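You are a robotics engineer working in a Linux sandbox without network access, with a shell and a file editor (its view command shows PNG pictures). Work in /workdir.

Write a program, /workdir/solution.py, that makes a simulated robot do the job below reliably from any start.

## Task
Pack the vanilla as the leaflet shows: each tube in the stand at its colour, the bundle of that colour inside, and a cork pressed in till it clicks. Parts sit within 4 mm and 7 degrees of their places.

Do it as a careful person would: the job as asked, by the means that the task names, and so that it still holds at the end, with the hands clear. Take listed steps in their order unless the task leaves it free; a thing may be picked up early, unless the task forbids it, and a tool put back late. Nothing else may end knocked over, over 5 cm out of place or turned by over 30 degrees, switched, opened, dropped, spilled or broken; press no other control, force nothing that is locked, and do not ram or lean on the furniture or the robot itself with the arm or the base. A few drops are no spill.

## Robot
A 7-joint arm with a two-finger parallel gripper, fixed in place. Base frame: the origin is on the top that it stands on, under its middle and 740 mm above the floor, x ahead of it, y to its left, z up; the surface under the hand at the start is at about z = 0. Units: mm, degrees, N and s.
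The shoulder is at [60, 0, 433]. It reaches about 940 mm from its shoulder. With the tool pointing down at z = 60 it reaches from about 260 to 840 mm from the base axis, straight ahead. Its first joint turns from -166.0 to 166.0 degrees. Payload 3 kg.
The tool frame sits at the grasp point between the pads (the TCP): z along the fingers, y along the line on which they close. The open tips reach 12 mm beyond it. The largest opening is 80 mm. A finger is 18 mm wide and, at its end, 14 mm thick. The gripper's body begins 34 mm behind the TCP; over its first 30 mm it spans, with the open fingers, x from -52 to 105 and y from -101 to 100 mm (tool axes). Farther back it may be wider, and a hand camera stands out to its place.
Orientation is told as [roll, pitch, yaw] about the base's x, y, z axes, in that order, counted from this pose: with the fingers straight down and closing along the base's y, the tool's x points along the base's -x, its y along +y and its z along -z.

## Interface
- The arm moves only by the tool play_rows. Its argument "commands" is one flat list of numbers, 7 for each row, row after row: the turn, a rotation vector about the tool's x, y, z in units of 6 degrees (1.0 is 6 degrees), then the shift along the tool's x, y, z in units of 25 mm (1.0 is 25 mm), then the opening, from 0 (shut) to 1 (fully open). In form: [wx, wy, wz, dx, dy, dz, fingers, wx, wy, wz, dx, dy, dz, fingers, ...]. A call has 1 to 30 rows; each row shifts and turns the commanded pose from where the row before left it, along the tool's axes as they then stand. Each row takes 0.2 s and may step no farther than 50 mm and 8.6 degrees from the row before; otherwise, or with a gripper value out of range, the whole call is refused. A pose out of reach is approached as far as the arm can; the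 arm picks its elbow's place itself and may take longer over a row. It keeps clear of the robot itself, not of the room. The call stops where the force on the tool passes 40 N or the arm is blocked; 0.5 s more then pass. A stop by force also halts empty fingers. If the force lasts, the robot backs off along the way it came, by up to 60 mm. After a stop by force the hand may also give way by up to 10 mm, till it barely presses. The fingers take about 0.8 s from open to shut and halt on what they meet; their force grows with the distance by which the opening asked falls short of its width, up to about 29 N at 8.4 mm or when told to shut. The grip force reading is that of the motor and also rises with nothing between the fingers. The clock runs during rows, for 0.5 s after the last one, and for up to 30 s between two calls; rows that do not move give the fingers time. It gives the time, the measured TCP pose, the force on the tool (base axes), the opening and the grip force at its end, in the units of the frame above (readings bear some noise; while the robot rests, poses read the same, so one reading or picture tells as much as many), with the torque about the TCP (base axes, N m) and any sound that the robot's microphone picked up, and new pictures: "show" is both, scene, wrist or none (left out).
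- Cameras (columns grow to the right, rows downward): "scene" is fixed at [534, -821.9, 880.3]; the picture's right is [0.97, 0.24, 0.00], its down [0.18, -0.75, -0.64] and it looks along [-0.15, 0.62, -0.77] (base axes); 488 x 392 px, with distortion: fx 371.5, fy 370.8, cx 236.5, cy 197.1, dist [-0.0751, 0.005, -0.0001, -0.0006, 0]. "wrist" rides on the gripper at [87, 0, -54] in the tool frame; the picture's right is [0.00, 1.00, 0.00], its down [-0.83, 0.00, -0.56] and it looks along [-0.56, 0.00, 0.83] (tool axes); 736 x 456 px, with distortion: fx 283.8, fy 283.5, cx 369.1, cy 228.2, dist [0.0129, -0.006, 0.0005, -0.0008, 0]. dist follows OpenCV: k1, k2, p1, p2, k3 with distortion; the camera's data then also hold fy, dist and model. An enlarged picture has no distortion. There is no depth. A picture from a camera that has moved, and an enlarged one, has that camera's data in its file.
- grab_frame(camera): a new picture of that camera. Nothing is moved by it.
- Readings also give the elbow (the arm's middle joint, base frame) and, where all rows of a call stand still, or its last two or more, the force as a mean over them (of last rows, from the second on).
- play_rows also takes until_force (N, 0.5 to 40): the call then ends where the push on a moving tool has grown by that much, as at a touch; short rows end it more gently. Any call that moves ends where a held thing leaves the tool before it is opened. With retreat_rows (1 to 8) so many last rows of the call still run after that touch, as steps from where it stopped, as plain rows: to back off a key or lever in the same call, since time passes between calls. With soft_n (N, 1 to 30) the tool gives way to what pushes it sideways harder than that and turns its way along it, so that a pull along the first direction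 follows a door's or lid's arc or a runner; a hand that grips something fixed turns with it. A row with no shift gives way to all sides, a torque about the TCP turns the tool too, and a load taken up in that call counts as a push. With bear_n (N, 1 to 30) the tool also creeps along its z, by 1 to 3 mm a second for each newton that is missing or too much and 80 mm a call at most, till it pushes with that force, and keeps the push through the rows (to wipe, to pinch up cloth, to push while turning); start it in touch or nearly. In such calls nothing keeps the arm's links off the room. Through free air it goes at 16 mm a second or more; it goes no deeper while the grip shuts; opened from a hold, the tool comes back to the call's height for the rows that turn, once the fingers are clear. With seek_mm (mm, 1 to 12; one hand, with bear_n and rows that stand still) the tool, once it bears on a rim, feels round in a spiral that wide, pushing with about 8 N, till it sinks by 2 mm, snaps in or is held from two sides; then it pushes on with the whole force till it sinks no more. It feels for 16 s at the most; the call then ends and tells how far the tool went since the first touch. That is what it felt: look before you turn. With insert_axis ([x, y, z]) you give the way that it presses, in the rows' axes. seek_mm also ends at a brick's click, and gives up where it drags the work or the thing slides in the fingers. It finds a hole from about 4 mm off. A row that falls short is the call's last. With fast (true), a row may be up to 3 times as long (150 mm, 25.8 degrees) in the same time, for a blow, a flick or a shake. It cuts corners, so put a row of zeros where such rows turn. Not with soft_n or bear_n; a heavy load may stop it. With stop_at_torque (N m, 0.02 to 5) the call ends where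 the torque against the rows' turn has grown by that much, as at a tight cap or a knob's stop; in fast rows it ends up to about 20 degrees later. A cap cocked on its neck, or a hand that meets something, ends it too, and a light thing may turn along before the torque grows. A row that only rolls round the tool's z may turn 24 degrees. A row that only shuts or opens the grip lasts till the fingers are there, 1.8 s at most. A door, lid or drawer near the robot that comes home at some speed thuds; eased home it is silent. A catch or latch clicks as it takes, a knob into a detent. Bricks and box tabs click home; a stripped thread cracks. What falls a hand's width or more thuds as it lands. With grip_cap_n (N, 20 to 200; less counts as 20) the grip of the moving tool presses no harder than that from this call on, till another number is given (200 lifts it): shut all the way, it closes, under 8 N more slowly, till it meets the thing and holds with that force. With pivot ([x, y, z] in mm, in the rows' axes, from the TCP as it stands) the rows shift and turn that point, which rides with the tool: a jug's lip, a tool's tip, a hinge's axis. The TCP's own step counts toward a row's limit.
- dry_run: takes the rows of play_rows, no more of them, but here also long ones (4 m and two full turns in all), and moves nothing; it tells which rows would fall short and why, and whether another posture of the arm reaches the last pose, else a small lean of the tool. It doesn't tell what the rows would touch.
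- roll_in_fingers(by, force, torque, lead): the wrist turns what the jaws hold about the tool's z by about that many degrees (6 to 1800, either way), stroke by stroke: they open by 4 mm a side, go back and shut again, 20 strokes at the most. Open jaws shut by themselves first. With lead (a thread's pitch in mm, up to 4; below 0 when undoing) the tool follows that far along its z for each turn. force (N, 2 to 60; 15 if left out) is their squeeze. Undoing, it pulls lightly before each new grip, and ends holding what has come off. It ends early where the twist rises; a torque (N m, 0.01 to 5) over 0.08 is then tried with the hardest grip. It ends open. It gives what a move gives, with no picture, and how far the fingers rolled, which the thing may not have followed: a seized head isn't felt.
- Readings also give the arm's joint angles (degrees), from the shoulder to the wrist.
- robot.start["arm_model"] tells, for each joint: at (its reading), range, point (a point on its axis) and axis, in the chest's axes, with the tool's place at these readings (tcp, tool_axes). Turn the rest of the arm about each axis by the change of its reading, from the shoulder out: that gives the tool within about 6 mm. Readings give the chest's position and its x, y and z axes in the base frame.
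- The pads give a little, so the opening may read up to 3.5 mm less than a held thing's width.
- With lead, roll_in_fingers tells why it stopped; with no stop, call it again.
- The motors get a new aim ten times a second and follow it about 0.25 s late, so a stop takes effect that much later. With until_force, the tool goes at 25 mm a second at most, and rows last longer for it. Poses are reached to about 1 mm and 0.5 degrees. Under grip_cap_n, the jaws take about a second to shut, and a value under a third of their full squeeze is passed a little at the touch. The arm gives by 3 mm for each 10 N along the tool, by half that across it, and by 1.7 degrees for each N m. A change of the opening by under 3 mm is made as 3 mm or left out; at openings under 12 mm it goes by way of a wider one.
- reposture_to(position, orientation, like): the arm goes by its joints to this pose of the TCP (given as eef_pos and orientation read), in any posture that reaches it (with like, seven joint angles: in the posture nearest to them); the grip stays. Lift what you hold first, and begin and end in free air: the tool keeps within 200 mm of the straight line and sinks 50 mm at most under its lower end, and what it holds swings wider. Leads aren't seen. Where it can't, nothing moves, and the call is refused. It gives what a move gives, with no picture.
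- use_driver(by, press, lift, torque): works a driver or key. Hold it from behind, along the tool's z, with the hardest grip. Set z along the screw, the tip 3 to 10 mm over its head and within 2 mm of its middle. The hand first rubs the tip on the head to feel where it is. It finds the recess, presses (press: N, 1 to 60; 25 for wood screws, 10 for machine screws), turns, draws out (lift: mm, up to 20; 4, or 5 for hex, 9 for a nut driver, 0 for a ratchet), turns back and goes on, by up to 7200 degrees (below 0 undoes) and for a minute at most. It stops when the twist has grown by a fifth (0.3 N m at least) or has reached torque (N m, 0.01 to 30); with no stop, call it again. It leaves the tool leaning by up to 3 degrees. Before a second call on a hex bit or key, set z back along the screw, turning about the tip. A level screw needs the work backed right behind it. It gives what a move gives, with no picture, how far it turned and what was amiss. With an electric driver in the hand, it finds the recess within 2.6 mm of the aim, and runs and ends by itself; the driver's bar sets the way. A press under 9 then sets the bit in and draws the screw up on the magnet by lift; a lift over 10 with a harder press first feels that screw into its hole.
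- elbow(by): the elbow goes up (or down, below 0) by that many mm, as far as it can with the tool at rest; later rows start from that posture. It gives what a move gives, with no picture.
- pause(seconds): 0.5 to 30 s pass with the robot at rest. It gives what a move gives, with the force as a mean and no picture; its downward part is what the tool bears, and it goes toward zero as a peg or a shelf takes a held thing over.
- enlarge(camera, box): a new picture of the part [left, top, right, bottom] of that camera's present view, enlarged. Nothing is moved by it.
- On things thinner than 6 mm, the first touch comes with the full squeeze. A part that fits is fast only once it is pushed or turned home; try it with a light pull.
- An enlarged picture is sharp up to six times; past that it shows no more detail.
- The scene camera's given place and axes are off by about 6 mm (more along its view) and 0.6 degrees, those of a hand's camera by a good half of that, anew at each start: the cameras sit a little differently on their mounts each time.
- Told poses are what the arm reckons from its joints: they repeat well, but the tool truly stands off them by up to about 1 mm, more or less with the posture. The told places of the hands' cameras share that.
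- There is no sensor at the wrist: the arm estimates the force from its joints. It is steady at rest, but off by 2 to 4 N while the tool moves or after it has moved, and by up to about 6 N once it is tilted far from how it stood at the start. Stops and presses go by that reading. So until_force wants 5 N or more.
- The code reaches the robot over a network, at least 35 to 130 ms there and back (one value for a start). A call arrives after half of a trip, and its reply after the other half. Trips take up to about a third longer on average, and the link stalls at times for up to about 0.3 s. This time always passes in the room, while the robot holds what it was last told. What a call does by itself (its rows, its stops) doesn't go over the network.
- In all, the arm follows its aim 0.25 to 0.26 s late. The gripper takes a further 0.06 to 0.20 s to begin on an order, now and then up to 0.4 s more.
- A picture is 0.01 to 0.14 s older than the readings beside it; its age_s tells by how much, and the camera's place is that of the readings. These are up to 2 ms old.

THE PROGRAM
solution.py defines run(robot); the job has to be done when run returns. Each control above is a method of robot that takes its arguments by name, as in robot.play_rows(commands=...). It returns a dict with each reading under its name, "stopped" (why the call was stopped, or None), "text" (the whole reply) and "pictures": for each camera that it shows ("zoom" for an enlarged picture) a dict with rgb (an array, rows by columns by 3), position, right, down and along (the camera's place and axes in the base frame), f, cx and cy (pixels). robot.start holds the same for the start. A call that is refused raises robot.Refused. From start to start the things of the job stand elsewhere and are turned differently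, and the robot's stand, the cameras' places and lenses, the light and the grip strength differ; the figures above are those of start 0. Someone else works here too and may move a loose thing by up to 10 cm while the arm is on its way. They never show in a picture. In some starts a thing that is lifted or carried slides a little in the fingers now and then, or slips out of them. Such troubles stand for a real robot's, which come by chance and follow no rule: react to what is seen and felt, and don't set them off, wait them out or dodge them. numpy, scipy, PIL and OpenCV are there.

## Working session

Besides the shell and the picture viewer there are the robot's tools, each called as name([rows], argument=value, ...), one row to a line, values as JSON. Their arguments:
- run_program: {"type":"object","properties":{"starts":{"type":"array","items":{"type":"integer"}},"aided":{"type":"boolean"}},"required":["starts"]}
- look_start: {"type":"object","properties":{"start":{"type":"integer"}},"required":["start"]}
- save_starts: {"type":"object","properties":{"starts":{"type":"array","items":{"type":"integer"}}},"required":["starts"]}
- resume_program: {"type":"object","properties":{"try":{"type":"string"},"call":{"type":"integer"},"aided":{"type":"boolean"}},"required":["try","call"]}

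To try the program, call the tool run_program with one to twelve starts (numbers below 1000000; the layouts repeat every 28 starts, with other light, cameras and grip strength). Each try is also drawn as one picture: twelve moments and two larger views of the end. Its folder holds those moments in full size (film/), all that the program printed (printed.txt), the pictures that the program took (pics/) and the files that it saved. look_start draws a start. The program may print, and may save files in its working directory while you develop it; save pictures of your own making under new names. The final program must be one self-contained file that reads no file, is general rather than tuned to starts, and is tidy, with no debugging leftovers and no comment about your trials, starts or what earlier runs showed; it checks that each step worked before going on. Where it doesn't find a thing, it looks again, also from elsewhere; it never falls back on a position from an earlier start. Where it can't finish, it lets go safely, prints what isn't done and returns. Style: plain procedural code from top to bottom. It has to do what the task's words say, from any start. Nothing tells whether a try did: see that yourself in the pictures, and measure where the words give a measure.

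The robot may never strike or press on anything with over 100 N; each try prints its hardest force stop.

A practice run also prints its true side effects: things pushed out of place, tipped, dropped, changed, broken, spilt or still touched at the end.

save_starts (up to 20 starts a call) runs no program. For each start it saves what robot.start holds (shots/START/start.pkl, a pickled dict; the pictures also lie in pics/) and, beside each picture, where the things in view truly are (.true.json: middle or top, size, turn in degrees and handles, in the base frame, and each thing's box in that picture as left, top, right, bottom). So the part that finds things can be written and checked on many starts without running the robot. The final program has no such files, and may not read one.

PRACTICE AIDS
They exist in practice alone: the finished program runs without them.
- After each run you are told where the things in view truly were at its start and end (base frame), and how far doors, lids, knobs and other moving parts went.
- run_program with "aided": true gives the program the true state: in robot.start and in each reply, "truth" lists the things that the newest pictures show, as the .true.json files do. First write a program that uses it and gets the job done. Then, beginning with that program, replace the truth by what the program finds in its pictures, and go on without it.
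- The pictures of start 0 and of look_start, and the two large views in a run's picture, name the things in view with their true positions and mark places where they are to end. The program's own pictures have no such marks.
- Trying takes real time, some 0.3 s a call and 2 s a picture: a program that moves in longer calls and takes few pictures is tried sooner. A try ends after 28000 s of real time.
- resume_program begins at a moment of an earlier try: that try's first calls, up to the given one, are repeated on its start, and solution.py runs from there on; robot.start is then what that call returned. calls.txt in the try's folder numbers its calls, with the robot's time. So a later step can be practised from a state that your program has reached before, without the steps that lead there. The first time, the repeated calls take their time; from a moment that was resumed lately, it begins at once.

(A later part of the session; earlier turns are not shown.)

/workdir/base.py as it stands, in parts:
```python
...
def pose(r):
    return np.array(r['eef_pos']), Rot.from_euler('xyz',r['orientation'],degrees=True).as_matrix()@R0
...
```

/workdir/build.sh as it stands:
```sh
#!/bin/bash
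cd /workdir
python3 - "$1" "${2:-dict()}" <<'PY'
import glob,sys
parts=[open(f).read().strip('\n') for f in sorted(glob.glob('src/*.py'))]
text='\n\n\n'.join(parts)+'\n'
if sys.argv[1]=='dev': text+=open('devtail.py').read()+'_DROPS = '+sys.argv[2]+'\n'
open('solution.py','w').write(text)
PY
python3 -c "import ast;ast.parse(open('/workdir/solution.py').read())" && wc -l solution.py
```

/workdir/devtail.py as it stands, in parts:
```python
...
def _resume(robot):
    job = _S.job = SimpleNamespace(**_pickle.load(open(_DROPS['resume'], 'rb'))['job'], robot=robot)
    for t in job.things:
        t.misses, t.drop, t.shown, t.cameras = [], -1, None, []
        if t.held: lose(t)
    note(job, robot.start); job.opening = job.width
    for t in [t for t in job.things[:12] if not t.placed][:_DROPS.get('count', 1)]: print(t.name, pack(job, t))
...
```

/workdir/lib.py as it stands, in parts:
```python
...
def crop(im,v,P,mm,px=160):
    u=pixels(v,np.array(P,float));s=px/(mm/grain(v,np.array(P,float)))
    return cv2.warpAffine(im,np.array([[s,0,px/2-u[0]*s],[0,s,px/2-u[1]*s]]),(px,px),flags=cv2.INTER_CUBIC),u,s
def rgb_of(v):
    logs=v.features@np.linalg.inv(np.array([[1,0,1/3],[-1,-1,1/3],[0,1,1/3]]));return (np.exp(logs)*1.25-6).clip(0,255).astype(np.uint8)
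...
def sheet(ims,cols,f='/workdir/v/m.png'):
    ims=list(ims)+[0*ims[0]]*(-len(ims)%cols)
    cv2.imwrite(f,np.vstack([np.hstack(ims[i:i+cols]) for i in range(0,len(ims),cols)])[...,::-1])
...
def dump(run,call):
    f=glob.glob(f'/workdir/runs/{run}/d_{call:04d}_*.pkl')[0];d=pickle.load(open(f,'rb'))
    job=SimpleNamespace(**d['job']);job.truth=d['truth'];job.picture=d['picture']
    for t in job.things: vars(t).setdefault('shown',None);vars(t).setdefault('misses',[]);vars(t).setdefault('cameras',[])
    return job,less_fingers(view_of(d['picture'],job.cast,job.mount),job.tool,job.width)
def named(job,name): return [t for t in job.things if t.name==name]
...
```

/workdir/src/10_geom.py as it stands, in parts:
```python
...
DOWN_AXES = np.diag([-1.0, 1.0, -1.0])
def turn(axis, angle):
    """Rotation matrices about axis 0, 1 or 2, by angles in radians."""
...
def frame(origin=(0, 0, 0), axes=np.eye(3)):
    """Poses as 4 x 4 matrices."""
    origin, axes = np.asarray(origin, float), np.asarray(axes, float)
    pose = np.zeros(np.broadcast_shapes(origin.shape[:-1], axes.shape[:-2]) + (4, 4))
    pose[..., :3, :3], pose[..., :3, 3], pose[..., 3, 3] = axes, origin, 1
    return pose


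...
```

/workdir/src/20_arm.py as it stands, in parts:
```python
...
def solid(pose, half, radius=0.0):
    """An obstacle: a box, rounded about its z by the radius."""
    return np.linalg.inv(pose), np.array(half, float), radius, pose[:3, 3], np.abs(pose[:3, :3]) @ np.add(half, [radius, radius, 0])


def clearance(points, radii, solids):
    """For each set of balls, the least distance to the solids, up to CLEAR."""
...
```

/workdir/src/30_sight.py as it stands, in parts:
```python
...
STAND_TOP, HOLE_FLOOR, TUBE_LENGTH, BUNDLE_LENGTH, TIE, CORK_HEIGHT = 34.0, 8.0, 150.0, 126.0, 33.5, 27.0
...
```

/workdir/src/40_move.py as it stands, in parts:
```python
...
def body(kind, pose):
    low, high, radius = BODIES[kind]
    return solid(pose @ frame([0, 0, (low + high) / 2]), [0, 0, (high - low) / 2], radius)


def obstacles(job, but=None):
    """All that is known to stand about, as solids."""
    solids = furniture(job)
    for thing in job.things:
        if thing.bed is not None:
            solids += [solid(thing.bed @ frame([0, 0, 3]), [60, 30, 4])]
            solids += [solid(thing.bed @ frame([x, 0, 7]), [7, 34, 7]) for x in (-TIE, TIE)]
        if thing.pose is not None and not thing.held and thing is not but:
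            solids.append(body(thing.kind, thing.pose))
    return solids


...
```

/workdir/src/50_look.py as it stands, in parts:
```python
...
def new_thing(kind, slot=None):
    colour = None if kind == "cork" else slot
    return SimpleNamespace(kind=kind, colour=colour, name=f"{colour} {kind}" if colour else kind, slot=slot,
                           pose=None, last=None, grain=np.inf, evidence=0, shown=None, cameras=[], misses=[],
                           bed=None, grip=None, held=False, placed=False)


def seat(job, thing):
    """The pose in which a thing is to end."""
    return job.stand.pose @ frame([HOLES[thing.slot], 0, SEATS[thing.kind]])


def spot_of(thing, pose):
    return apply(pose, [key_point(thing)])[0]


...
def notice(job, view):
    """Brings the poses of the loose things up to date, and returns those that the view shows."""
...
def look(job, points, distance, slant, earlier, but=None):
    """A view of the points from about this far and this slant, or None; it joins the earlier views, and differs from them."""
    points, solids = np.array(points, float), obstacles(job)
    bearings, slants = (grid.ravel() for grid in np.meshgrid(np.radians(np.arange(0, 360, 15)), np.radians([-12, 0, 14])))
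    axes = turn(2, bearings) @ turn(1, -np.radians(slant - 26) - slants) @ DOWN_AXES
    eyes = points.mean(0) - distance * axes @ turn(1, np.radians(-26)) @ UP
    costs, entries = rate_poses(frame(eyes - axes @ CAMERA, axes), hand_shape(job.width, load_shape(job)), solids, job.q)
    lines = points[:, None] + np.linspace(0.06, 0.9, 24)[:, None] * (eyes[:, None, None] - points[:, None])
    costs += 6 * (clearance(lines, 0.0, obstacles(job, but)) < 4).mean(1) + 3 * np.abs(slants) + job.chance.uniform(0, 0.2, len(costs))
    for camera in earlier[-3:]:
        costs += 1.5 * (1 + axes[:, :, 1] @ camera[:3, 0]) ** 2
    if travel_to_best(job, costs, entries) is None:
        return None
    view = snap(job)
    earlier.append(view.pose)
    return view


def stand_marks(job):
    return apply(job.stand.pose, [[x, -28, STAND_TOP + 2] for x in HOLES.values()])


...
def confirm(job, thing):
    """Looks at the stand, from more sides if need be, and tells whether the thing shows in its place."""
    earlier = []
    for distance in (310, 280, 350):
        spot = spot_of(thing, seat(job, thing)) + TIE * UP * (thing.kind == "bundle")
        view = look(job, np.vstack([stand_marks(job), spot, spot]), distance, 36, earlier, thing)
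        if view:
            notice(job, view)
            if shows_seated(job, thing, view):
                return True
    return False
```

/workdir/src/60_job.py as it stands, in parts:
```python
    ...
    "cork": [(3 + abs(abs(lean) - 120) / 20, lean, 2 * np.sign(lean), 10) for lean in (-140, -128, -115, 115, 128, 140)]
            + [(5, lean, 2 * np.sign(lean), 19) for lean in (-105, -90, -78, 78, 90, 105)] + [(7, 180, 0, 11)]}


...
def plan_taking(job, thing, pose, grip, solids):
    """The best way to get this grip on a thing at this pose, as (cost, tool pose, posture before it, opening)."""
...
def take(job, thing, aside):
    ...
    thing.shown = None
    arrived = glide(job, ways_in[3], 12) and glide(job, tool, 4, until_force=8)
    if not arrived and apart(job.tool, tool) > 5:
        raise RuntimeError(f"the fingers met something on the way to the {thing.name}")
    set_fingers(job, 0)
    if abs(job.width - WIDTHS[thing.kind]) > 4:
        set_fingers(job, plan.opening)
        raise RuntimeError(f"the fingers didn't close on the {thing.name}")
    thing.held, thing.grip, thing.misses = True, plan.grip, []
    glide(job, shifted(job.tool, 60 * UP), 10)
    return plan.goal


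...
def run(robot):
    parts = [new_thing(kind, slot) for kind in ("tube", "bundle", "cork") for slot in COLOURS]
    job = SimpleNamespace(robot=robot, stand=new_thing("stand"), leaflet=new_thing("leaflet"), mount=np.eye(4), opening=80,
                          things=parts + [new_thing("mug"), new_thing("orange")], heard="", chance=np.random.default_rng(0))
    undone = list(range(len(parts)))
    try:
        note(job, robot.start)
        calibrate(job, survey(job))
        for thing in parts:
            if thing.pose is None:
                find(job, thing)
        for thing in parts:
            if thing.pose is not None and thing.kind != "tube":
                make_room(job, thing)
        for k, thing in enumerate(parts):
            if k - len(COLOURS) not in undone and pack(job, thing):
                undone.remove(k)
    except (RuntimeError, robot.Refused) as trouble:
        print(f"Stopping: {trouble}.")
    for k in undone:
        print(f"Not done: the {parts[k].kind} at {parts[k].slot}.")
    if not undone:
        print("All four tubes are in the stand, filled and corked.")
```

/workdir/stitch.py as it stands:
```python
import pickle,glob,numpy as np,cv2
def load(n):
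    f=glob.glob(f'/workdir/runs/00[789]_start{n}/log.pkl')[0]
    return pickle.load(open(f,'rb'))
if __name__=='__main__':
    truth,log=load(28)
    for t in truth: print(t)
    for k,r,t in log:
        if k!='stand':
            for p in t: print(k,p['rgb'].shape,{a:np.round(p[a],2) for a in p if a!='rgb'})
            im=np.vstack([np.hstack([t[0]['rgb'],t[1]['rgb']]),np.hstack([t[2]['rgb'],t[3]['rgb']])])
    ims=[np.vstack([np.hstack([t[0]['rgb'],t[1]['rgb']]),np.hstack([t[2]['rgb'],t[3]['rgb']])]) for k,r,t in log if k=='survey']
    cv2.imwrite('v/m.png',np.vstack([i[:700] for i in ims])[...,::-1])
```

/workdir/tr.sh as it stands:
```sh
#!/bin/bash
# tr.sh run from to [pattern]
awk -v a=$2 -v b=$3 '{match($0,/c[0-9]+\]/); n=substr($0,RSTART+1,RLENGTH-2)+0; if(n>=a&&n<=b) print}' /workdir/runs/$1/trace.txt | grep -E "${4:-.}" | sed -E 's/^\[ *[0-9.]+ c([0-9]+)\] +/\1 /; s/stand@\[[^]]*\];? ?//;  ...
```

```bash
cd /workdir && export OMP_NUM_THREADS=1 OPENBLAS_NUM_THREADS=1 && cat > tshallow.py <<'E'
import lib
from lib import *
job,v=dump('026_start54',470);notice(job,v)
t=[x for x in named(job,'cork') if not x.placed][0]
print(t.pose.round(2)); 
for b in job.things:
    if b.bed is not None: print(b.name,(np.linalg.inv(b.bed)@t.pose)[:3,2:].T.round(2))
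solids=obstacles(job,t)
for lean in (-128,-115,-105,-90,-78,-65,-50,-35,35,50,65,78,90,105,115):
  for across in (2,6,9):
    for height in (19,22):
        grip = frame([across*np.sign(lean), 0, height], turn(1, np.radians(lean)) @ DOWN_AXES)
        c,tool,_,o=plan_taking(job,t,t.pose,grip,solids)
        if np.isfinite(c): print(lean,across,height,round(c,1),o,tool[:3,3].round(),tool[:3,2].round(2))
im,u,s=crop(rgb_of(v),v,t.pose[:3,3],160,500);sheet([im],1)
E
timeout 300 python3 tshallow.py
```

```text
[[ 3.3000e-01  5.9000e-01  7.4000e-01  7.4416e+02]
 [-2.6000e-01  8.1000e-01 -5.3000e-01  2.4047e+02]
 [-9.1000e-01 -1.0000e-02  4.2000e-01  1.0000e+01]
 [ 0.0000e+00  0.0000e+00  0.0000e+00  1.0000e+00]]
red bundle [[-0.47 -0.77  0.42]
 [ 1.44 -3.62 10.  ]]
yellow bundle [[  -0.48   -0.77    0.42]
 [   1.5  -107.12   10.  ]]
blue bundle [[ -0.47  -0.77   0.42]
 [  1.45 -55.5   10.  ]]
-90 6 22 3.0 56 [759. 231.  25.] [ 0.21 -0.41 -0.89]
-78 9 22 3.0 56 [758. 233.  27.] [ 0.06 -0.29 -0.95]
-65 9 22 3.0 56 [757. 231.  27.] [ 0. -0. -1.]
65 9 22 3.5 56 [757. 231.  27.] [-0. -0. -1.]
78 9 22 3.4 56 [758. 233.  27.] [ 0.06 -0.29 -0.95]
90 6 22 3.4 56 [759. 231.  25.] [ 0.21 -0.41 -0.89]
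105 6 22 3.5 56 [759. 231.  25.] [ 0.4  -0.53 -0.75]
105 9 22 3.3 56 [758. 233.  27.] [ 0.4  -0.53 -0.75]
```

View /workdir/v/m.png

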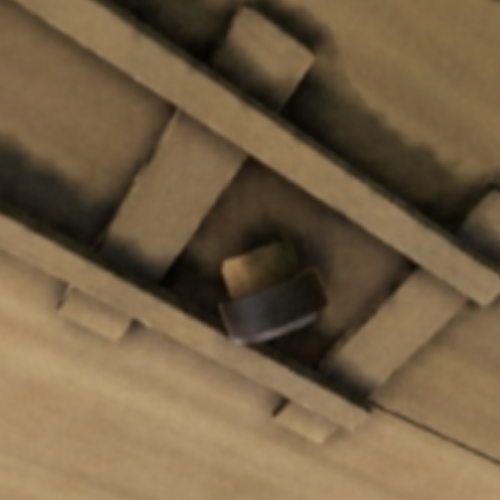

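```bash
cd /workdir && cp -r src /tmp/src_v6 && python3 - <<'E'
def sub(f,a,b):
    s=open(f).read(); assert s.count(a)==1,(f,a,s.count(a)); open(f,'w').write(s.replace(a,b))
sub('src/50_look.py','''    """A view of the points from about this far and this slant, or None; it joins the earlier views, and differs from them."""
''','''    """A view of the points, the first above all, from about this far and this slant; or None.

    It joins the earlier views, and differs from them."""
''')
sub('src/50_look.py','''    costs += 6 * (clearance(lines, 0.0, obstacles(job, but)) < 4).mean(1) + 3 * np.abs(slants) + job.chance.uniform(0, 0.2, len(costs))
''','''    hidden = clearance(lines, 0.0, obstacles(job, but)) < 4
    costs += 5 * hidden.mean(1) + 4 * hidden[:, 0] + 3 * np.abs(slants) + job.chance.uniform(0, 0.2, len(costs))
''')
sub('src/50_look.py','''    for distance in (310, 280, 350):
        spot = spot_of(thing, seat(job, thing))''','''    for distance in (310, 280, 350, 260, 300):
        spot = spot_of(thing, seat(job, thing))''')
sub('src/50_look.py','np.vstack([stand_marks(job), spot, spot])','np.vstack([spot, spot, stand_marks(job)])')
sub('src/60_job.py','''            + [(5, lean, 2 * np.sign(lean), 19) for lean in (-105, -90, -78, 78, 90, 105)] + [(7, 180, 0, 11)]}''',
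'''            + [(5, lean, 2 * np.sign(lean), 19) for lean in (-105, -90, -78, 78, 90, 105)] + [(7, 180, 0, 11)]
            + [(across + 3, lean, across * np.sign(lean), 22) for lean in (-90, -72, 72, 90) for across in (6, 9)]}''')
sub('src/40_move.py','''    for thing in job.things:
        if thing.bed is not None:
            solids += [solid(thing.bed @ frame([0, 0, 3]), [60, 30, 4])]
            solids += [solid(thing.bed @ frame([x, 0, 7]), [7, 34, 7]) for x in (-TIE, TIE)]
        if thing.pose is not None and not thing.held and thing is not but:
            solids.append(body(thing.kind, thing.pose))
    return solids
''','''    for bed in job.beds + [thing.bed for thing in job.things]:
        if bed is not None:
            solids += [solid(bed @ frame([0, 0, 3]), [60, 30, 4])] + [solid(bed @ frame([x, 0, 7]), [7, 34, 7]) for x in (-TIE, TIE)]
    return solids + [body(thing.kind, thing.pose) for thing in job.things if not (thing.pose is None or thing.held or thing is but)]
''')
sub('src/40_move.py','''    """All that is known to stand about, as solids."""''','''    """All that is known to stand about, as solids; a bed is the stretch of the drying rest on which a bundle lies or lay."""''')
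sub('src/60_job.py','''    thing.held, thing.grip, thing.misses = True, plan.grip, []
''','''    job.beds.append(thing.bed)
    thing.held, thing.grip, thing.misses, thing.bed = True, plan.grip, [], None
''')
sub('src/60_job.py','''                          things=parts + [new_thing("mug"), new_thing("orange")], heard="", chance=np.random.default_rng(0))''',
'''                          things=parts + [new_thing("mug"), new_thing("orange")], beds=[], heard="", chance=np.random.default_rng(0))''')
sub('lib.py',"job.picture=d['picture']\n","job.picture=d['picture'];vars(job).setdefault('beds',[])\n")
sub('devtail.py',"    for t in job.things:\n        t.misses","    vars(job).setdefault('beds', [])\n    for t in job.things:\n        t.misses")
E
./build.sh dev "dict(resume='/workdir/runs/026_start54/d_0470_snap.pkl', count=1, limit=500)"; tail -3 runs/026_start54/calls.txt | cut -c1-200
```

```text
1552 solution.py
469 744.0 s play_rows
470 744.1 s grab_frame
471 749.9 s play_rows
```

resume_program(try="026_start54", call=470, aided=true)

```text
start 54: the program ran to its end; ended at 922 s after 117 calls; force stops 0; side effects: none; picture: runs/027_start54/film.png
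truly, at the start (base frame, mm): vanilla stand middle [450.0, 136.0, 17.0], turned 10.0 degrees; red label tube middle [359.0, 251.0, 75.0], turned -135.0 degrees; red tied vanilla bundle middle [741.0, 239.0, 22.0], turned -4.0 degrees; yellow label tube middle [167.0, 285.0, 75.0], turned 108.0 degrees; yellow tied vanilla bundle middle [637.0, 246.0, 22.0], turned -4.0 degrees; green label tube middle [277.0, 308.0, 75.0], turned -67.0 degrees; green tied vanilla bundle middle [793.0, 236.0, 22.0], turned -4.0 degrees; blue label tube middle [133.0, 351.0, 75.0], turned -88.0 degrees; blue tied vanilla bundle middle [689.0, 243.0, 22.0], turned -4.0 degrees; cork stopper middle [662.0, -33.0, 13.0], turned -51.0 degrees; cork stopper middle [466.0, 261.0, 13.0], turned 128.0 degrees; cork stopper middle [622.0, 31.0, 13.0], turned 18.0 degrees; cork stopper middle [708.0, 381.0, 13.0], turned -159.0 degrees; vanilla leaflet middle [450.0, 489.0, 133.0], turned 0.0 degrees; drying rest middle [715.0, 241.0, 7.0], turned -4.0 degrees
truly, at the end (base frame, mm): vanilla stand middle [450.0, 136.0, 17.0], turned 10.0 degrees; red label tube middle [352.0, 118.0, 83.0], turned -170.0 degrees; red tied vanilla bundle middle [354.0, 119.0, 77.0], turned -103.0 degrees; yellow label tube middle [417.0, 130.0, 83.0], turned -60.0 degrees; yellow tied vanilla bundle middle [417.0, 131.0, 77.0], turned 78.0 degrees; green label tube middle [482.0, 143.0, 83.0], turned -103.0 degrees; green tied vanilla bundle middle [483.0, 142.0, 77.0], turned 127.0 degrees; blue label tube middle [548.0, 154.0, 83.0], turned -160.0 degrees; blue tied vanilla bundle middle [547.0, 154.0, 77.0], turned -114.0 degrees; cork stopper middle [482.0, 143.0, 159.0], turned -27.0 degrees;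 cork stopper middle [548.0, 154.0, 159.0], turned 132.0 degrees; cork stopper middle [622.0, 31.0, 13.0], turned 18.0 degrees; cork stopper middle [650.0, 232.0, 17.0], turned 101.0 degrees; drying rest middle [706.0, 229.0, 7.0], turned -17.0 degrees
Setback: the cork isn't where it was.
Setback: the fingers didn't close on the cork.
cork True
clock 922.1 calls 117 pictures 19 MB 204
```

```bash
cd /workdir && W=200 ./tr.sh 027_start54 0 120 'notice|plan_move|glide|set_fingers|RAISED|!' | head -50; ls runs/027_start54 | head -40; grep -n "cork" runs/026_start54/trace.txt | grep -E "plan_move|take" | cut -c1-170
```

```text
3 notice 
9 notice  cork@[660,293,16]t65 e[-5.4,15.8,-14.3]; orange@[955,524,36]
13 notice  cork@[657,271,16]t65 e[-7.5,-6.1,-14.3]
13 plan_move cork cost 8.8 final True to [548,154,146] up 1.0 grip [2,0,22] lean [0,65,0] open 56 q [32,52,-9,96,13,33,-141]
14 set_fingers  56 -> 55.8
17 notice  cork@[656,283,16]t65 e[-9.5,6.2,-14.3]
17 plan_move cork cost 8.8 final True to [548,154,146] up 1.0 grip [-2,0,22] lean [0,-65,0] open 56 q [29,52,-4,95,6,33,41]
18 set_fingers  56 -> 55.8
24 notice 
24 take cork RAISED RuntimeError("the cork isn't where it was")
25 glide  True to [661.9,280.6,126.1] off [0.1,0,-0.1] push 0.8 w 55.8
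29 notice  cork@[668,279,14] e[3.4,1.6,-16.5]
29 plan_move cork cost 3.3 final True to [548,154,146] up 1.0 grip [0,0,25] lean [0,0,0] open 56 q [22,52,3,94,-4,34,-7]
30 set_fingers  56 -> 55.8
33 notice  cork@[673,281,16]t65 e[7.5,4.2,-14.3]
33 plan_move cork cost 9.6 final True to [548,154,146] up 1.0 grip [2,0,22] lean [0,65,0] open 56 q [21,54,4,91,-5,35,-138]
34 set_fingers  56 -> 55.8
39 notice  cork@[651,276,16]t65 e[-13.6,-0.7,-14.3]
39 plan_move cork cost 10.1 final True to [548,154,146] up 1.0 grip [-2,0,22] lean [0,-65,0] open 56 q [30,52,-5,97,8,32,24]
40 set_fingers  56 -> 55.8
47 notice  cork@[678,275,16]t65 e[13.3,-2.3,-14.3]
47 plan_move cork cost 10.0 final True to [548,154,146] up 1.0 grip [-2,0,22] lean [0,-65,0] open 56 q [27,55,-4,90,5,35,41]
48 set_fingers  56 -> 55.8
51 notice  cork@[677,275,16]t65 e[12,-2.1,-14.3]
52 glide  True to [683.9,274,54.1] off [0.2,0.4,-0.3] push 2.5 w 55.8
53 glide  True to [683.6,273.1,21.1] off [0.2,-0.8,0.4] push 2.8 w 55.8
54 set_fingers  0 -> 10.9
55 set_fingers  56 -> 56.4
55 take cork RAISED RuntimeError("the fingers didn't close on the cork")
56 glide  True to [683.8,272.4,71.7] off [0.1,-0.1,0.2] push -2.0 w 56.4
61 notice 
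67 notice 
71 notice 
74 notice  cork@[536,235,14]; orange@[945,505,36] e[-5.3,-4.5,1]
80 notice  cork@[534,235,14]
80 plan_move cork cost 2.9 final True to [548,154,146] up 1.0 grip [0,0,25] lean [0,0,0] open 56 q [35,38,-6,127,14,16,100]
81 set_fingers  56 -> 56.4
86 notice  cork@[534,236,14]
87 glide  True to [533.9,236.2,58] off [-0.6,0.3,-0.5] push 2.0 w 56.4
88 glide  True to [533.9,236.2,25] off [-0,0.2,0.1] push 2.8 w 56.4
89 set_fingers  0 -> 33.3
90 glide  True to [533.9,236.4,85.1] off [0.5,0.2,0] push -0.7 w 33.3
95 glide  True to [548.1,154.5,188.2] off [-0.2,-1,-0.7] push 3.1 w 33.3
96 !play_rows stopped: stopped in row 12: the force on the tool changed by as much as was asked heard: None F [0.5,-0.4,4.1] pos [548.9,155,172.5] w 33.3
96 glide  False to [548.1,154.5,166.2] off [0.8,0.5,6.3] push 4.1 w 33.3
98 set_fingers  45.5 -> 45.2
99 glide  True to [548.7,154.8,227.5] off [-0,-0.4,-0.4] push 0.0 w 45.2
100 set_fingers  0 -> 0.0
103 !play_rows stopped: stopped in row 21: the force on the tool changed by as much as was asked heard: None F [-0.8,-0.4,2.7] pos [548.5,154.8,186] w 0.0
103 glide  False to [547.6,154.4,182] off [0.9,0.4,4] push 2.7 w 0.0
calls.txt
d_0003_snap.pkl
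d_0009_snap.pkl
d_0013_snap.pkl
d_0017_snap.pkl
d_0024_snap.pkl
d_0029_snap.pkl
d_0033_snap.pkl
d_0039_snap.pkl
d_0047_snap.pkl
d_0051_snap.pkl
d_0061_snap.pkl
d_0067_snap.pkl
d_0071_snap.pkl
d_0074_snap.pkl
d_0080_snap.pkl
d_0086_snap.pkl
d_0094_snap.pkl
d_0097_snap.pkl
d_0117_snap.pkl
film
film.png
pics
printed.txt
solution.py
trace.txt
317:[ 505.1 c302]    take cork
323:[ 510.1 c305]      plan_move cork cost 3.7 final True to [352.0, 119.0, 146.0] up 1.0 grip [0.0, 0.0, 25.0] lean [0.0, 0.0, 0.0] open 56 q [36.0, 34.0, -2.0, 136.0, 5
357:[ 553.6 c336]    take cork
363:[ 558.3 c340]      plan_move cork cost 2.5 final True to [417.0, 130.0, 146.0] up 1.0 grip [0.0, 0.0, 25.0] lean [0.0, 0.0, 0.0] open 56 q [1.0, 40.0, 2.0, 120.0, -4.
368:[ 563.1 c344]      plan_move cork cost 11.6 final False to [534.0, -56.0, 21.0] up -0.2 grip [-2.0, 0.0, 10.0] lean [-0.0, -128.0, -0.0] open 56 q [30.0, 82.0, -18.0,
373:[ 571.6 c349]      plan_move cork cost 2.9 final True to [417.0, 130.0, 146.0] up 1.0 grip [0.0, 0.0, 25.0] lean [0.0, 0.0, 0.0] open 56 q [20.0, 49.0, -14.0, 103.0, 
407:[ 622.4 c384]    take cork
413:[ 627.8 c388]      plan_move cork cost 2.1 final True to [482.0, 142.0, 146.0] up 1.0 grip [0.0, 0.0, 25.0] lean [0.0, 0.0, 0.0] open 56 q [-0.0, 44.0, -2.0, 111.0, 4
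447:[ 673.0 c420]    take cork
453:[ 678.6 c424]      plan_move cork cost 2.3 final True to [547.0, 154.0, 146.0] up 1.0 grip [0.0, 0.0, 25.0] lean [0.0, 0.0, 0.0] open 56 q [22.0, 68.0, 13.0, 65.0, -1
470:[ 702.3 c438]    take cork
497:[ 744.0 c470]      plan_move cork None (1.8s)
499:[ 744.0 c470]        plan_move cork None (1.8s)
502:[ 749.9 c471]    take cork RAISED LookupError("the hand can't get at the cork")
```

View /workdir/runs/027_start54/film.png

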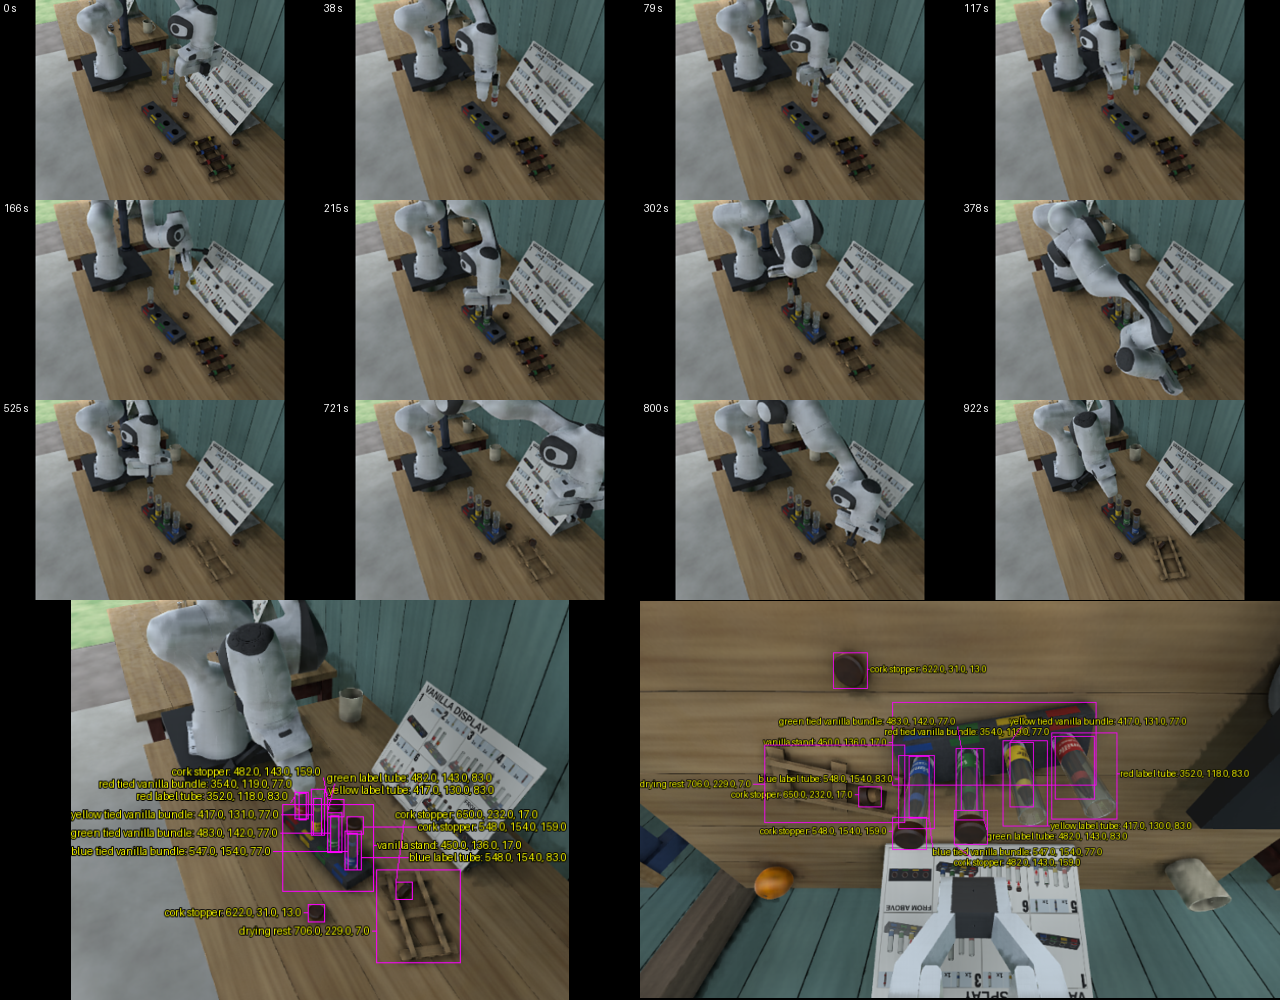

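```bash
cd /workdir && ./build.sh final && cp solution.py /tmp/final_v7.py && rm -rf /tmp/src_v7 && cp -r src /tmp/src_v7 && python3 -m pyflakes solution.py 2>&1 | head; grep -nE "open\(|pickle|truth|trace|/workdir" solution.py
```

```text
1444 solution.py
python3.13: No module named pyflakes
```

run_program(starts=[84,85,86,87,88,89,90])

```text
start 84: the program ran to its end; ended at 691 s after 438 calls; force stops 0; side effects: none; picture: runs/028_start84/film.png
truly, at the start (base frame, mm): vanilla stand middle [458.0, -100.0, 17.0], turned 84.0 degrees; red label tube middle [402.0, 164.0, 75.0], turned -48.0 degrees; red tied vanilla bundle middle [672.0, -315.0, 22.0], turned -43.0 degrees; yellow label tube middle [238.0, 125.0, 75.0], turned 171.0 degrees; yellow tied vanilla bundle middle [596.0, -245.0, 22.0], turned -43.0 degrees; green label tube middle [303.0, 87.0, 75.0], turned 164.0 degrees; green tied vanilla bundle middle [710.0, -350.0, 22.0], turned -43.0 degrees; blue label tube middle [237.0, 243.0, 75.0], turned 111.0 degrees; blue tied vanilla bundle middle [634.0, -280.0, 22.0], turned -43.0 degrees; cork stopper middle [315.0, -303.0, 13.0], turned 135.0 degrees; cork stopper middle [483.0, -361.0, 13.0], turned 161.0 degrees; cork stopper middle [296.0, -228.0, 13.0], turned -22.0 degrees; cork stopper middle [672.0, -487.0, 13.0], turned 158.0 degrees; vanilla leaflet middle [628.0, 133.0, 133.0], turned -45.0 degrees
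truly, at the end (base frame, mm): vanilla stand middle [458.0, -100.0, 17.0], turned 84.0 degrees; red label tube middle [448.0, -199.0, 83.0], turned -109.0 degrees; red tied vanilla bundle middle [447.0, -199.0, 77.0], turned -131.0 degrees; yellow label tube middle [455.0, -133.0, 83.0], turned -20.0 degrees; yellow tied vanilla bundle middle [456.0, -133.0, 77.0], turned -149.0 degrees; green label tube middle [462.0, -68.0, 83.0], turned -136.0 degrees; green tied vanilla bundle middle [463.0, -67.0, 77.0], turned -175.0 degrees; blue label tube middle [468.0, -1.0, 83.0], turned -130.0 degrees; blue tied vanilla bundle middle [468.0, -1.0, 77.0], turned 66.0 degrees; cork stopper middle [462.0, -68.0, 159.0], turned -177.0 degrees; cork stopper middle [468.0, -1.0, 159.0], turned -128.0 degrees; cork stopper middle [455.0, -133.0, 159.0], turned -47.0 degrees; cork stopper middle [448.0, -199.0, 159.0], turned -107.0 degrees; drying rest middle [653.0, -297.0, 7.0], turned -43.0 degrees; vanilla leaflet middle [628.0, 133.0, 133.0], turned -45.0 degrees
Setback: the cork slipped out of the fingers.
All four tubes are in the stand, filled and corked.

start 85: the program ran to its end; ended at 679 s after 433 calls; force stops 0; side effects: none; picture: runs/028_start85/film.png
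truly, at the start (base frame, mm): vanilla stand middle [195.0, -235.0, 17.0], turned -14.0 degrees; red label tube middle [420.0, -88.0, 75.0], turned -159.0 degrees; red tied vanilla bundle middle [362.0, -583.0, 22.0], turned -64.0 degrees; yellow label tube middle [234.0, 47.0, 75.0], turned -62.0 degrees; yellow tied vanilla bundle middle [317.0, -489.0, 22.0], turned -64.0 degrees; green label tube middle [244.0, -100.0, 75.0], turned 1.0 degrees; green tied vanilla bundle middle [385.0, -630.0, 22.0], turned -64.0 degrees; blue label tube middle [476.0, -37.0, 75.0], turned -140.0 degrees; blue tied vanilla bundle middle [340.0, -536.0, 22.0], turned -64.0 degrees; cork stopper middle [148.0, -720.0, 13.0], turned 96.0 degrees; cork stopper middle [128.0, -454.0, 13.0], turned -90.0 degrees; cork stopper middle [227.0, -389.0, 13.0], turned -165.0 degrees; cork stopper middle [322.0, -768.0, 13.0], turned 157.0 degrees; vanilla leaflet middle [583.0, -423.0, 133.0], turned -94.0 degrees; drying rest middle [351.0, -560.0, 7.0], turned -64.0 degrees
truly, at the end (base frame, mm): vanilla stand middle [195.0, -235.0, 17.0], turned -14.0 degrees; red label tube middle [99.0, -211.0, 83.0], turned 72.0 degrees; red tied vanilla bundle middle [98.0, -210.0, 77.0], turned -174.0 degrees; yellow label tube middle [163.0, -227.0, 83.0], turned -111.0 degrees; yellow tied vanilla bundle middle [162.0, -224.0, 77.0], turned 174.0 degrees; green label tube middle [226.0, -243.0, 83.0], turned 80.0 degrees; green tied vanilla bundle middle [227.0, -243.0, 77.0], turned 174.0 degrees; blue label tube middle [290.0, -259.0, 83.0], turned -164.0 degrees; blue tied vanilla bundle middle [291.0, -258.0, 77.0], turned -142.0 degrees; cork stopper middle [290.0, -259.0, 159.0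], turned 114.0 degrees; cork stopper middle [226.0, -243.0, 159.0], turned -102.0 degrees; cork stopper middle [99.0, -211.0, 159.0], turned -140.0 degrees; cork stopper middle [163.0, -227.0, 159.0], turned -46.0 degrees; drying rest middle [351.0, -560.0, 7.0], turned -64.0 degrees; vanilla leaflet middle [583.0, -423.0, 133.0], turned -94.0 degrees
All four tubes are in the stand, filled and corked.

start 86: the program ran to its end; ended at 650 s after 420 calls; force stops 0; side effects: none; picture: runs/028_start86/film.png
truly, at the start (base frame, mm): vanilla stand middle [276.0, 548.0, 17.0], turned 65.0 degrees; red label tube middle [429.0, 691.0, 75.0], turned -104.0 degrees; red tied vanilla bundle middle [287.0, 241.0, 22.0], turned -95.0 degrees; yellow label tube middle [227.0, 763.0, 75.0], turned 2.0 degrees; yellow tied vanilla bundle middle [296.0, 345.0, 22.0], turned -95.0 degrees; green label tube middle [331.0, 763.0, 75.0], turned -117.0 degrees; green tied vanilla bundle middle [283.0, 190.0, 22.0], turned -95.0 degrees; blue label tube middle [414.0, 795.0, 75.0], turned 8.0 degrees; blue tied vanilla bundle middle [292.0, 293.0, 22.0], turned -95.0 degrees; cork stopper middle [422.0, 557.0, 13.0], turned -35.0 degrees; cork stopper middle [236.0, 85.0, 13.0], turned -75.0 degrees; cork stopper middle [154.0, 349.0, 13.0], turned -26.0 degrees; cork stopper middle [351.0, 97.0, 13.0], turned -120.0 degrees; drying rest middle [290.0, 267.0, 7.0], turned -95.0 degrees
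truly, at the end (base frame, mm): vanilla stand middle [276.0, 548.0, 17.0], turned 65.0 degrees; red label tube middle [235.0, 459.0, 83.0], turned -93.0 degrees; red tied vanilla bundle middle [237.0, 459.0, 77.0], turned 102.0 degrees; yellow label tube middle [262.0, 519.0, 83.0], turned -45.0 degrees; yellow tied vanilla bundle middle [262.0, 518.0, 77.0], turned 103.0 degrees; green label tube middle [290.0, 579.0, 83.0], turned 27.0 degrees; green tied vanilla bundle middle [292.0, 579.0, 77.0], turned 90.0 degrees; blue label tube middle [318.0, 639.0, 83.0], turned 152.0 degrees; blue tied vanilla bundle middle [318.0, 638.0, 77.0], turned 6.0 degrees; cork stopper middle [235.0, 459.0, 159.0], turned -35.0 degrees; cork stopper middle [262.0, 519.0, 159.0], turned -147.0 degrees; cork stopper middle [318.0, 639.0, 159.0], turned -39.0 degrees; cork stopper middle [290.0, 579.0, 159.0], turned -108.0 degrees; vanilla leaflet middle [592.0, 527.0, 133.0], turned -90.0 degrees
All four tubes are in the stand, filled and corked.

start 87: the program ran to its end; ended at 664 s after 423 calls; force stops 0; side effects: none; picture: runs/028_start87/film.png
truly, at the start (base frame, mm): vanilla stand middle [433.0, 249.0, 17.0], turned 98.0 degrees; red label tube middle [116.0, 347.0, 75.0], turned -146.0 degrees; red tied vanilla bundle middle [654.0, 306.0, 22.0], turned -13.0 degrees; yellow label tube middle [75.0, 256.0, 75.0], turned -117.0 degrees; yellow tied vanilla bundle middle [553.0, 330.0, 22.0], turned -13.0 degrees; green label tube middle [185.0, 301.0, 75.0], turned -127.0 degrees; green tied vanilla bundle middle [704.0, 294.0, 22.0], turned -13.0 degrees; blue label tube middle [32.0, 381.0, 75.0], turned -19.0 degrees; blue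 tied vanilla bundle middle [603.0, 318.0, 22.0], turned -13.0 degrees; cork stopper middle [759.0, 83.0, 13.0], turned 60.0 degrees; cork stopper middle [183.0, 232.0, 13.0], turned 26.0 degrees; cork stopper middle [551.0, 71.0, 13.0], turned -139.0 degrees; cork stopper middle [792.0, 282.0, 13.0], turned 147.0 degrees; drying rest middle [628.0, 312.0, 7.0], turned -13.0 degrees; vanilla leaflet middle [308.0, 594.0, 133.0], turned 0.0 degrees
truly, at the end (base frame, mm): vanilla stand middle [433.0, 249.0, 17.0], turned 98.0 degrees; red label tube middle [448.0, 152.0, 83.0], turned 155.0 degrees; red tied vanilla bundle middle [447.0, 153.0, 77.0], turned -113.0 degrees; yellow label tube middle [439.0, 217.0, 83.0], turned -70.0 degrees; yellow tied vanilla bundle middle [439.0, 218.0, 77.0], turned 103.0 degrees; green label tube middle [428.0, 283.0, 83.0], turned 126.0 degrees; green tied vanilla bundle middle [429.0, 282.0, 77.0], turned -90.0 degrees; blue label tube middle [418.0, 348.0, 83.0], turned -139.0 degrees; blue tied vanilla bundle middle [419.0, 347.0, 77.0], turned 114.0 degrees; cork stopper middle [439.0, 217.0, 159.0], turned 82.0 degrees; cork stopper middle [448.0, 152.0, 159.0], turned -33.0 degrees; cork stopper middle [418.0, 348.0, 159.0], turned -127.0 degrees; cork stopper middle [428.0, 283.0, 159.0], turned -117.0 degrees; drying rest middle [630.0, 311.0, 7.0], turned -13.0 degrees; vanilla leaflet middle [308.0, 594.0, 133.0], turned 0.0 degrees
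All four tubes are in the stand, filled and corked.

start 88: the program ran to its end; ended at 668 s after 411 calls; force stops 0; side effects: none; picture: runs/028_start88/film.png
truly, at the start (base frame, mm): vanilla stand middle [348.0, 178.0, 17.0], turned 159.0 degrees; red label tube middle [146.0, 281.0, 75.0], turned -137.0 degrees; red tied vanilla bundle middle [616.0, 340.0, 22.0], turned 0.0 degrees; yellow label tube middle [64.0, 448.0, 75.0], turned 20.0 degrees; yellow tied vanilla bundle middle [512.0, 340.0, 22.0], turned 0.0 degrees; green label tube middle [242.0, 305.0, 75.0], turned 106.0 degrees; green tied vanilla bundle middle [668.0, 340.0, 22.0], turned 0.0 degrees; blue label tube middle [0.0, 439.0, 75.0], turned -81.0 degrees; blue tied vanilla bundle middle [564.0, 340.0, 22.0], turned 0.0 degrees; cork stopper middle [415.0, 385.0, 13.0], turned 148.0 degrees; cork stopper middle [756.0, 262.0, 13.0], turned -128.0 degrees; cork stopper middle [647.0, 233.0, 13.0], turned -162.0 degrees; cork stopper middle [577.0, 518.0, 13.0], turned -114.0 degrees; vanilla leaflet middle [285.0, 583.0, 133.0], turned 0.0 degrees; drying rest middle [590.0, 340.0, 7.0], turned 0.0 degrees
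truly, at the end (base frame, mm): vanilla stand middle [348.0, 178.0, 17.0], turned 159.0 degrees; red label tube middle [441.0, 143.0, 83.0], turned -60.0 degrees; red tied vanilla bundle middle [442.0, 144.0, 77.0], turned 102.0 degrees; yellow label tube middle [380.0, 166.0, 83.0], turned -52.0 degrees; yellow tied vanilla bundle middle [381.0, 166.0, 77.0], turned 113.0 degrees; green label tube middle [318.0, 189.0, 83.0], turned 59.0 degrees; green tied vanilla bundle middle [320.0, 192.0, 77.0], turned 107.0 degrees; blue label tube middle [256.0, 214.0, 83.0], turned 27.0 degrees; blue tied vanilla bundle middle [257.0, 213.0, 77.0], turned 116.0 degrees; cork stopper middle [380.0, 166.0, 159.0], turned 124.0 degrees; cork stopper middle [441.0, 143.0, 159.0], turned -125.0 degrees; cork stopper middle [318.0, 189.0, 159.0], turned -150.0 degrees; cork stopper middle [256.0, 214.0, 159.0], turned -30.0 degrees; drying rest middle [590.0, 340.0, 7.0], turned 0.0 degrees; vanilla leaflet middle [285.0, 583.0, 133.0], turned 0.0 degrees
All four tubes are in the stand, filled and corked.

start 89: the program ran to its end; ended at 715 s after 437 calls; force stops 0; side effects: none; picture: runs/028_start89/film.png
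truly, at the start (base frame, mm): vanilla stand middle [393.0, -69.0, 17.0], turned 127.0 degrees; red tied vanilla bundle middle [616.0, -271.0, 22.0], turned -36.0 degrees; yellow label tube middle [272.0, 213.0, 75.0], turned 153.0 degrees; yellow tied vanilla bundle middle [533.0, -209.0, 22.0], turned -36.0 degrees; green label tube middle [239.0, 51.0, 15.0], turned 102.0 degrees; green tied vanilla bundle middle [658.0, -301.0, 22.0], turned -36.0 degrees; blue tied vanilla bundle middle [574.0, -240.0, 22.0], turned -36.0 degrees; cork stopper middle [680.0, -107.0, 13.0], turned 130.0 degrees; cork stopper middle [265.0, -189.0, 13.0], turned -163.0 degrees; cork stopper middle [655.0, -438.0, 13.0], turned -125.0 degrees; cork stopper middle [386.0, -303.0, 13.0], turned -68.0 degrees; drying rest middle [595.0, -255.0, 7.0], turned -36.0 degrees
truly, at the end (base frame, mm): vanilla stand middle [393.0, -69.0, 17.0], turned 127.0 degrees; red label tube middle [453.0, -148.0, 83.0], turned 172.0 degrees; red tied vanilla bundle middle [450.0, -147.0, 77.0], turned 54.0 degrees; yellow label tube middle [413.0, -96.0, 83.0], turned -52.0 degrees; yellow tied vanilla bundle middle [414.0, -97.0, 77.0], turned -138.0 degrees; green label tube middle [373.0, -44.0, 83.0], turned 153.0 degrees; green tied vanilla bundle middle [373.0, -42.0, 77.0], turned -114.0 degrees; blue label tube middle [333.0, 9.0, 83.0], turned -125.0 degrees; blue tied vanilla bundle middle [333.0, 9.0, 77.0], turned -114.0 degrees; cork stopper middle [333.0, 9.0, 159.0], turned 179.0 degrees; cork stopper middle [453.0, -148.0, 159.0], turned 137.0 degrees; cork stopper middle [373.0, -44.0, 159.0], turned -101.0 degrees; cork stopper middle [413.0, -96.0, 159.0], turned -56.0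 degrees; vanilla leaflet middle [568.0, 162.0, 133.0], turned -44.0 degrees; drying rest middle [595.0, -255.0, 7.0], turned -36.0 degrees
All four tubes are in the stand, filled and corked.

start 90: the program ran to its end; ended at 648 s after 407 calls; force stops 0; side effects: none; picture: runs/028_start90/film.png
truly, at the start (base frame, mm): vanilla stand middle [386.0, 286.0, 17.0], turned -72.0 degrees; red label tube middle [259.0, 403.0, 75.0], turned -93.0 degrees; red tied vanilla bundle middle [647.0, 366.0, 22.0], turned -3.0 degrees; yellow label tube middle [154.0, 394.0, 75.0], turned -72.0 degrees; yellow tied vanilla bundle middle [543.0, 371.0, 22.0], turned -3.0 degrees; green label tube middle [212.0, 236.0, 75.0], turned 114.0 degrees; green tied vanilla bundle middle [699.0, 363.0, 22.0], turned -3.0 degrees; blue label tube middle [135.0, 530.0, 75.0], turned -122.0 degrees; blue tied vanilla bundle middle [595.0, 369.0, 22.0], turned -3.0 degrees; cork stopper middle [611.0, 211.0, 13.0], turned 101.0 degrees; cork stopper middle [596.0, 29.0, 13.0], turned -172.0 degrees; cork stopper middle [669.0, 105.0, 13.0], turned 130.0 degrees; cork stopper middle [754.0, 122.0, 13.0], turned 176.0 degrees
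truly, at the end (base frame, mm): vanilla stand middle [386.0, 286.0, 17.0], turned -72.0 degrees; red label tube middle [354.0, 380.0, 83.0], turned -105.0 degrees; red tied vanilla bundle middle [355.0, 381.0, 77.0], turned -78.0 degrees; yellow label tube middle [376.0, 317.0, 83.0], turned -177.0 degrees; yellow tied vanilla bundle middle [377.0, 319.0, 77.0], turned -127.0 degrees; green label tube middle [396.0, 256.0, 83.0], turned -174.0 degrees; green tied vanilla bundle middle [398.0, 255.0, 77.0], turned -108.0 degrees; blue label tube middle [417.0, 192.0, 83.0], turned 144.0 degrees; blue tied vanilla bundle middle [417.0, 193.0, 77.0], turned -90.0 degrees; cork stopper middle [396.0, 256.0, 159.0], turned 144.0 degrees; cork stopper middle [354.0, 380.0, 159.0], turned -111.0 degrees; cork stopper middle [376.0, 317.0, 159.0], turned 178.0 degrees; cork stopper middle [417.0, 192.0, 159.0], turned -171.0 degrees; drying rest middle [621.0, 367.0, 7.0], turned -3.0 degrees
All four tubes are in the stand, filled and corked.
```

```bash
cd /workdir && export OMP_NUM_THREADS=1 OPENBLAS_NUM_THREADS=1 && cat > toff.py <<'E'
import glob,pickle,numpy as np
R=[];shown=False
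for run in sorted(glob.glob('runs/0[12]*')):
    fs=sorted(glob.glob(run+'/d_*.pkl'))
    if len(fs)<40: continue
    T=pickle.load(open(fs[-1],'rb'))['truth']
    if not shown and T: shown=True;[print(t) for t in T[:4]]
    for col in ('red','yellow','green','blue'):
        a=[t for t in T if col in t['name'] and 'tube' in t['name']];b=[t for t in T if col in t['name'] and 'bundle' in t['name']]
        if a and b and 70<b[0]['centre'][2]<85:
            d=np.subtract(b[0]['centre'],a[0]['centre']);R.append((np.hypot(*d[:2]),run[5:],col,d.tolist(),b[0].get('size')))
R.sort(reverse=True);print(len(R),np.percentile([r[0] for r in R],[10,50,90,100]).round(2))
for r in R[:8]: print(r)
E
timeout 300 python3 toff.py
```

```text
{'name': 'vanilla stand', 'centre': [458.0, -100.0, 17.0], 'size': [270.0, 76.0, 34.0], 'yaw': 84.0, 'tilt': 0, 'foot_top_z': [0.0, 34.0]}
{'name': 'red label tube', 'centre': [447.0, -199.0, 83.0], 'size': [30.0, 29.0, 150.0], 'yaw': -108.0, 'tilt': 0, 'foot_top_z': [8.0, 158.0]}
{'name': 'red tied vanilla bundle', 'centre': [447.0, -200.0, 77.0], 'size': [19.0, 16.0, 126.0], 'yaw': -163.0, 'tilt': 0, 'foot_top_z': [14.0, 140.0]}
{'name': 'yellow label tube', 'centre': [455.0, -133.0, 83.0], 'size': [30.0, 29.0, 150.0], 'yaw': -34.0, 'tilt': 0, 'foot_top_z': [8.0, 158.0]}
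174 [1.   1.41 3.   4.  ]
(np.float64(4.0), '019_start2', 'yellow', [0.0, -4.0, -6.0], [19.0, 16.0, 126.0])
(np.float64(3.605551275463989), '026_start73', 'yellow', [3.0, 2.0, -6.0], [19.0, 16.0, 126.0])
(np.float64(3.605551275463989), '017_start13', 'green', [3.0, -2.0, -6.0], [19.0, 16.0, 126.0])
(np.float64(3.605551275463989), '016_start7', 'blue', [3.0, 2.0, -6.0], [19.0, 16.0, 126.0])
(np.float64(3.605551275463989), '016_start4', 'blue', [-3.0, 2.0, -6.0], [19.0, 16.0, 126.0])
(np.float64(3.1622776601683795), '021_start64', 'red', [1.0, -3.0, -6.0], [19.0, 16.0, 126.0])
(np.float64(3.1622776601683795), '021_start63', 'red', [-3.0, 1.0, -6.0], [19.0, 16.0, 126.0])
(np.float64(3.1622776601683795), '021_start62', 'green', [-3.0, -1.0, -6.0], [19.0, 16.0, 126.0])
```

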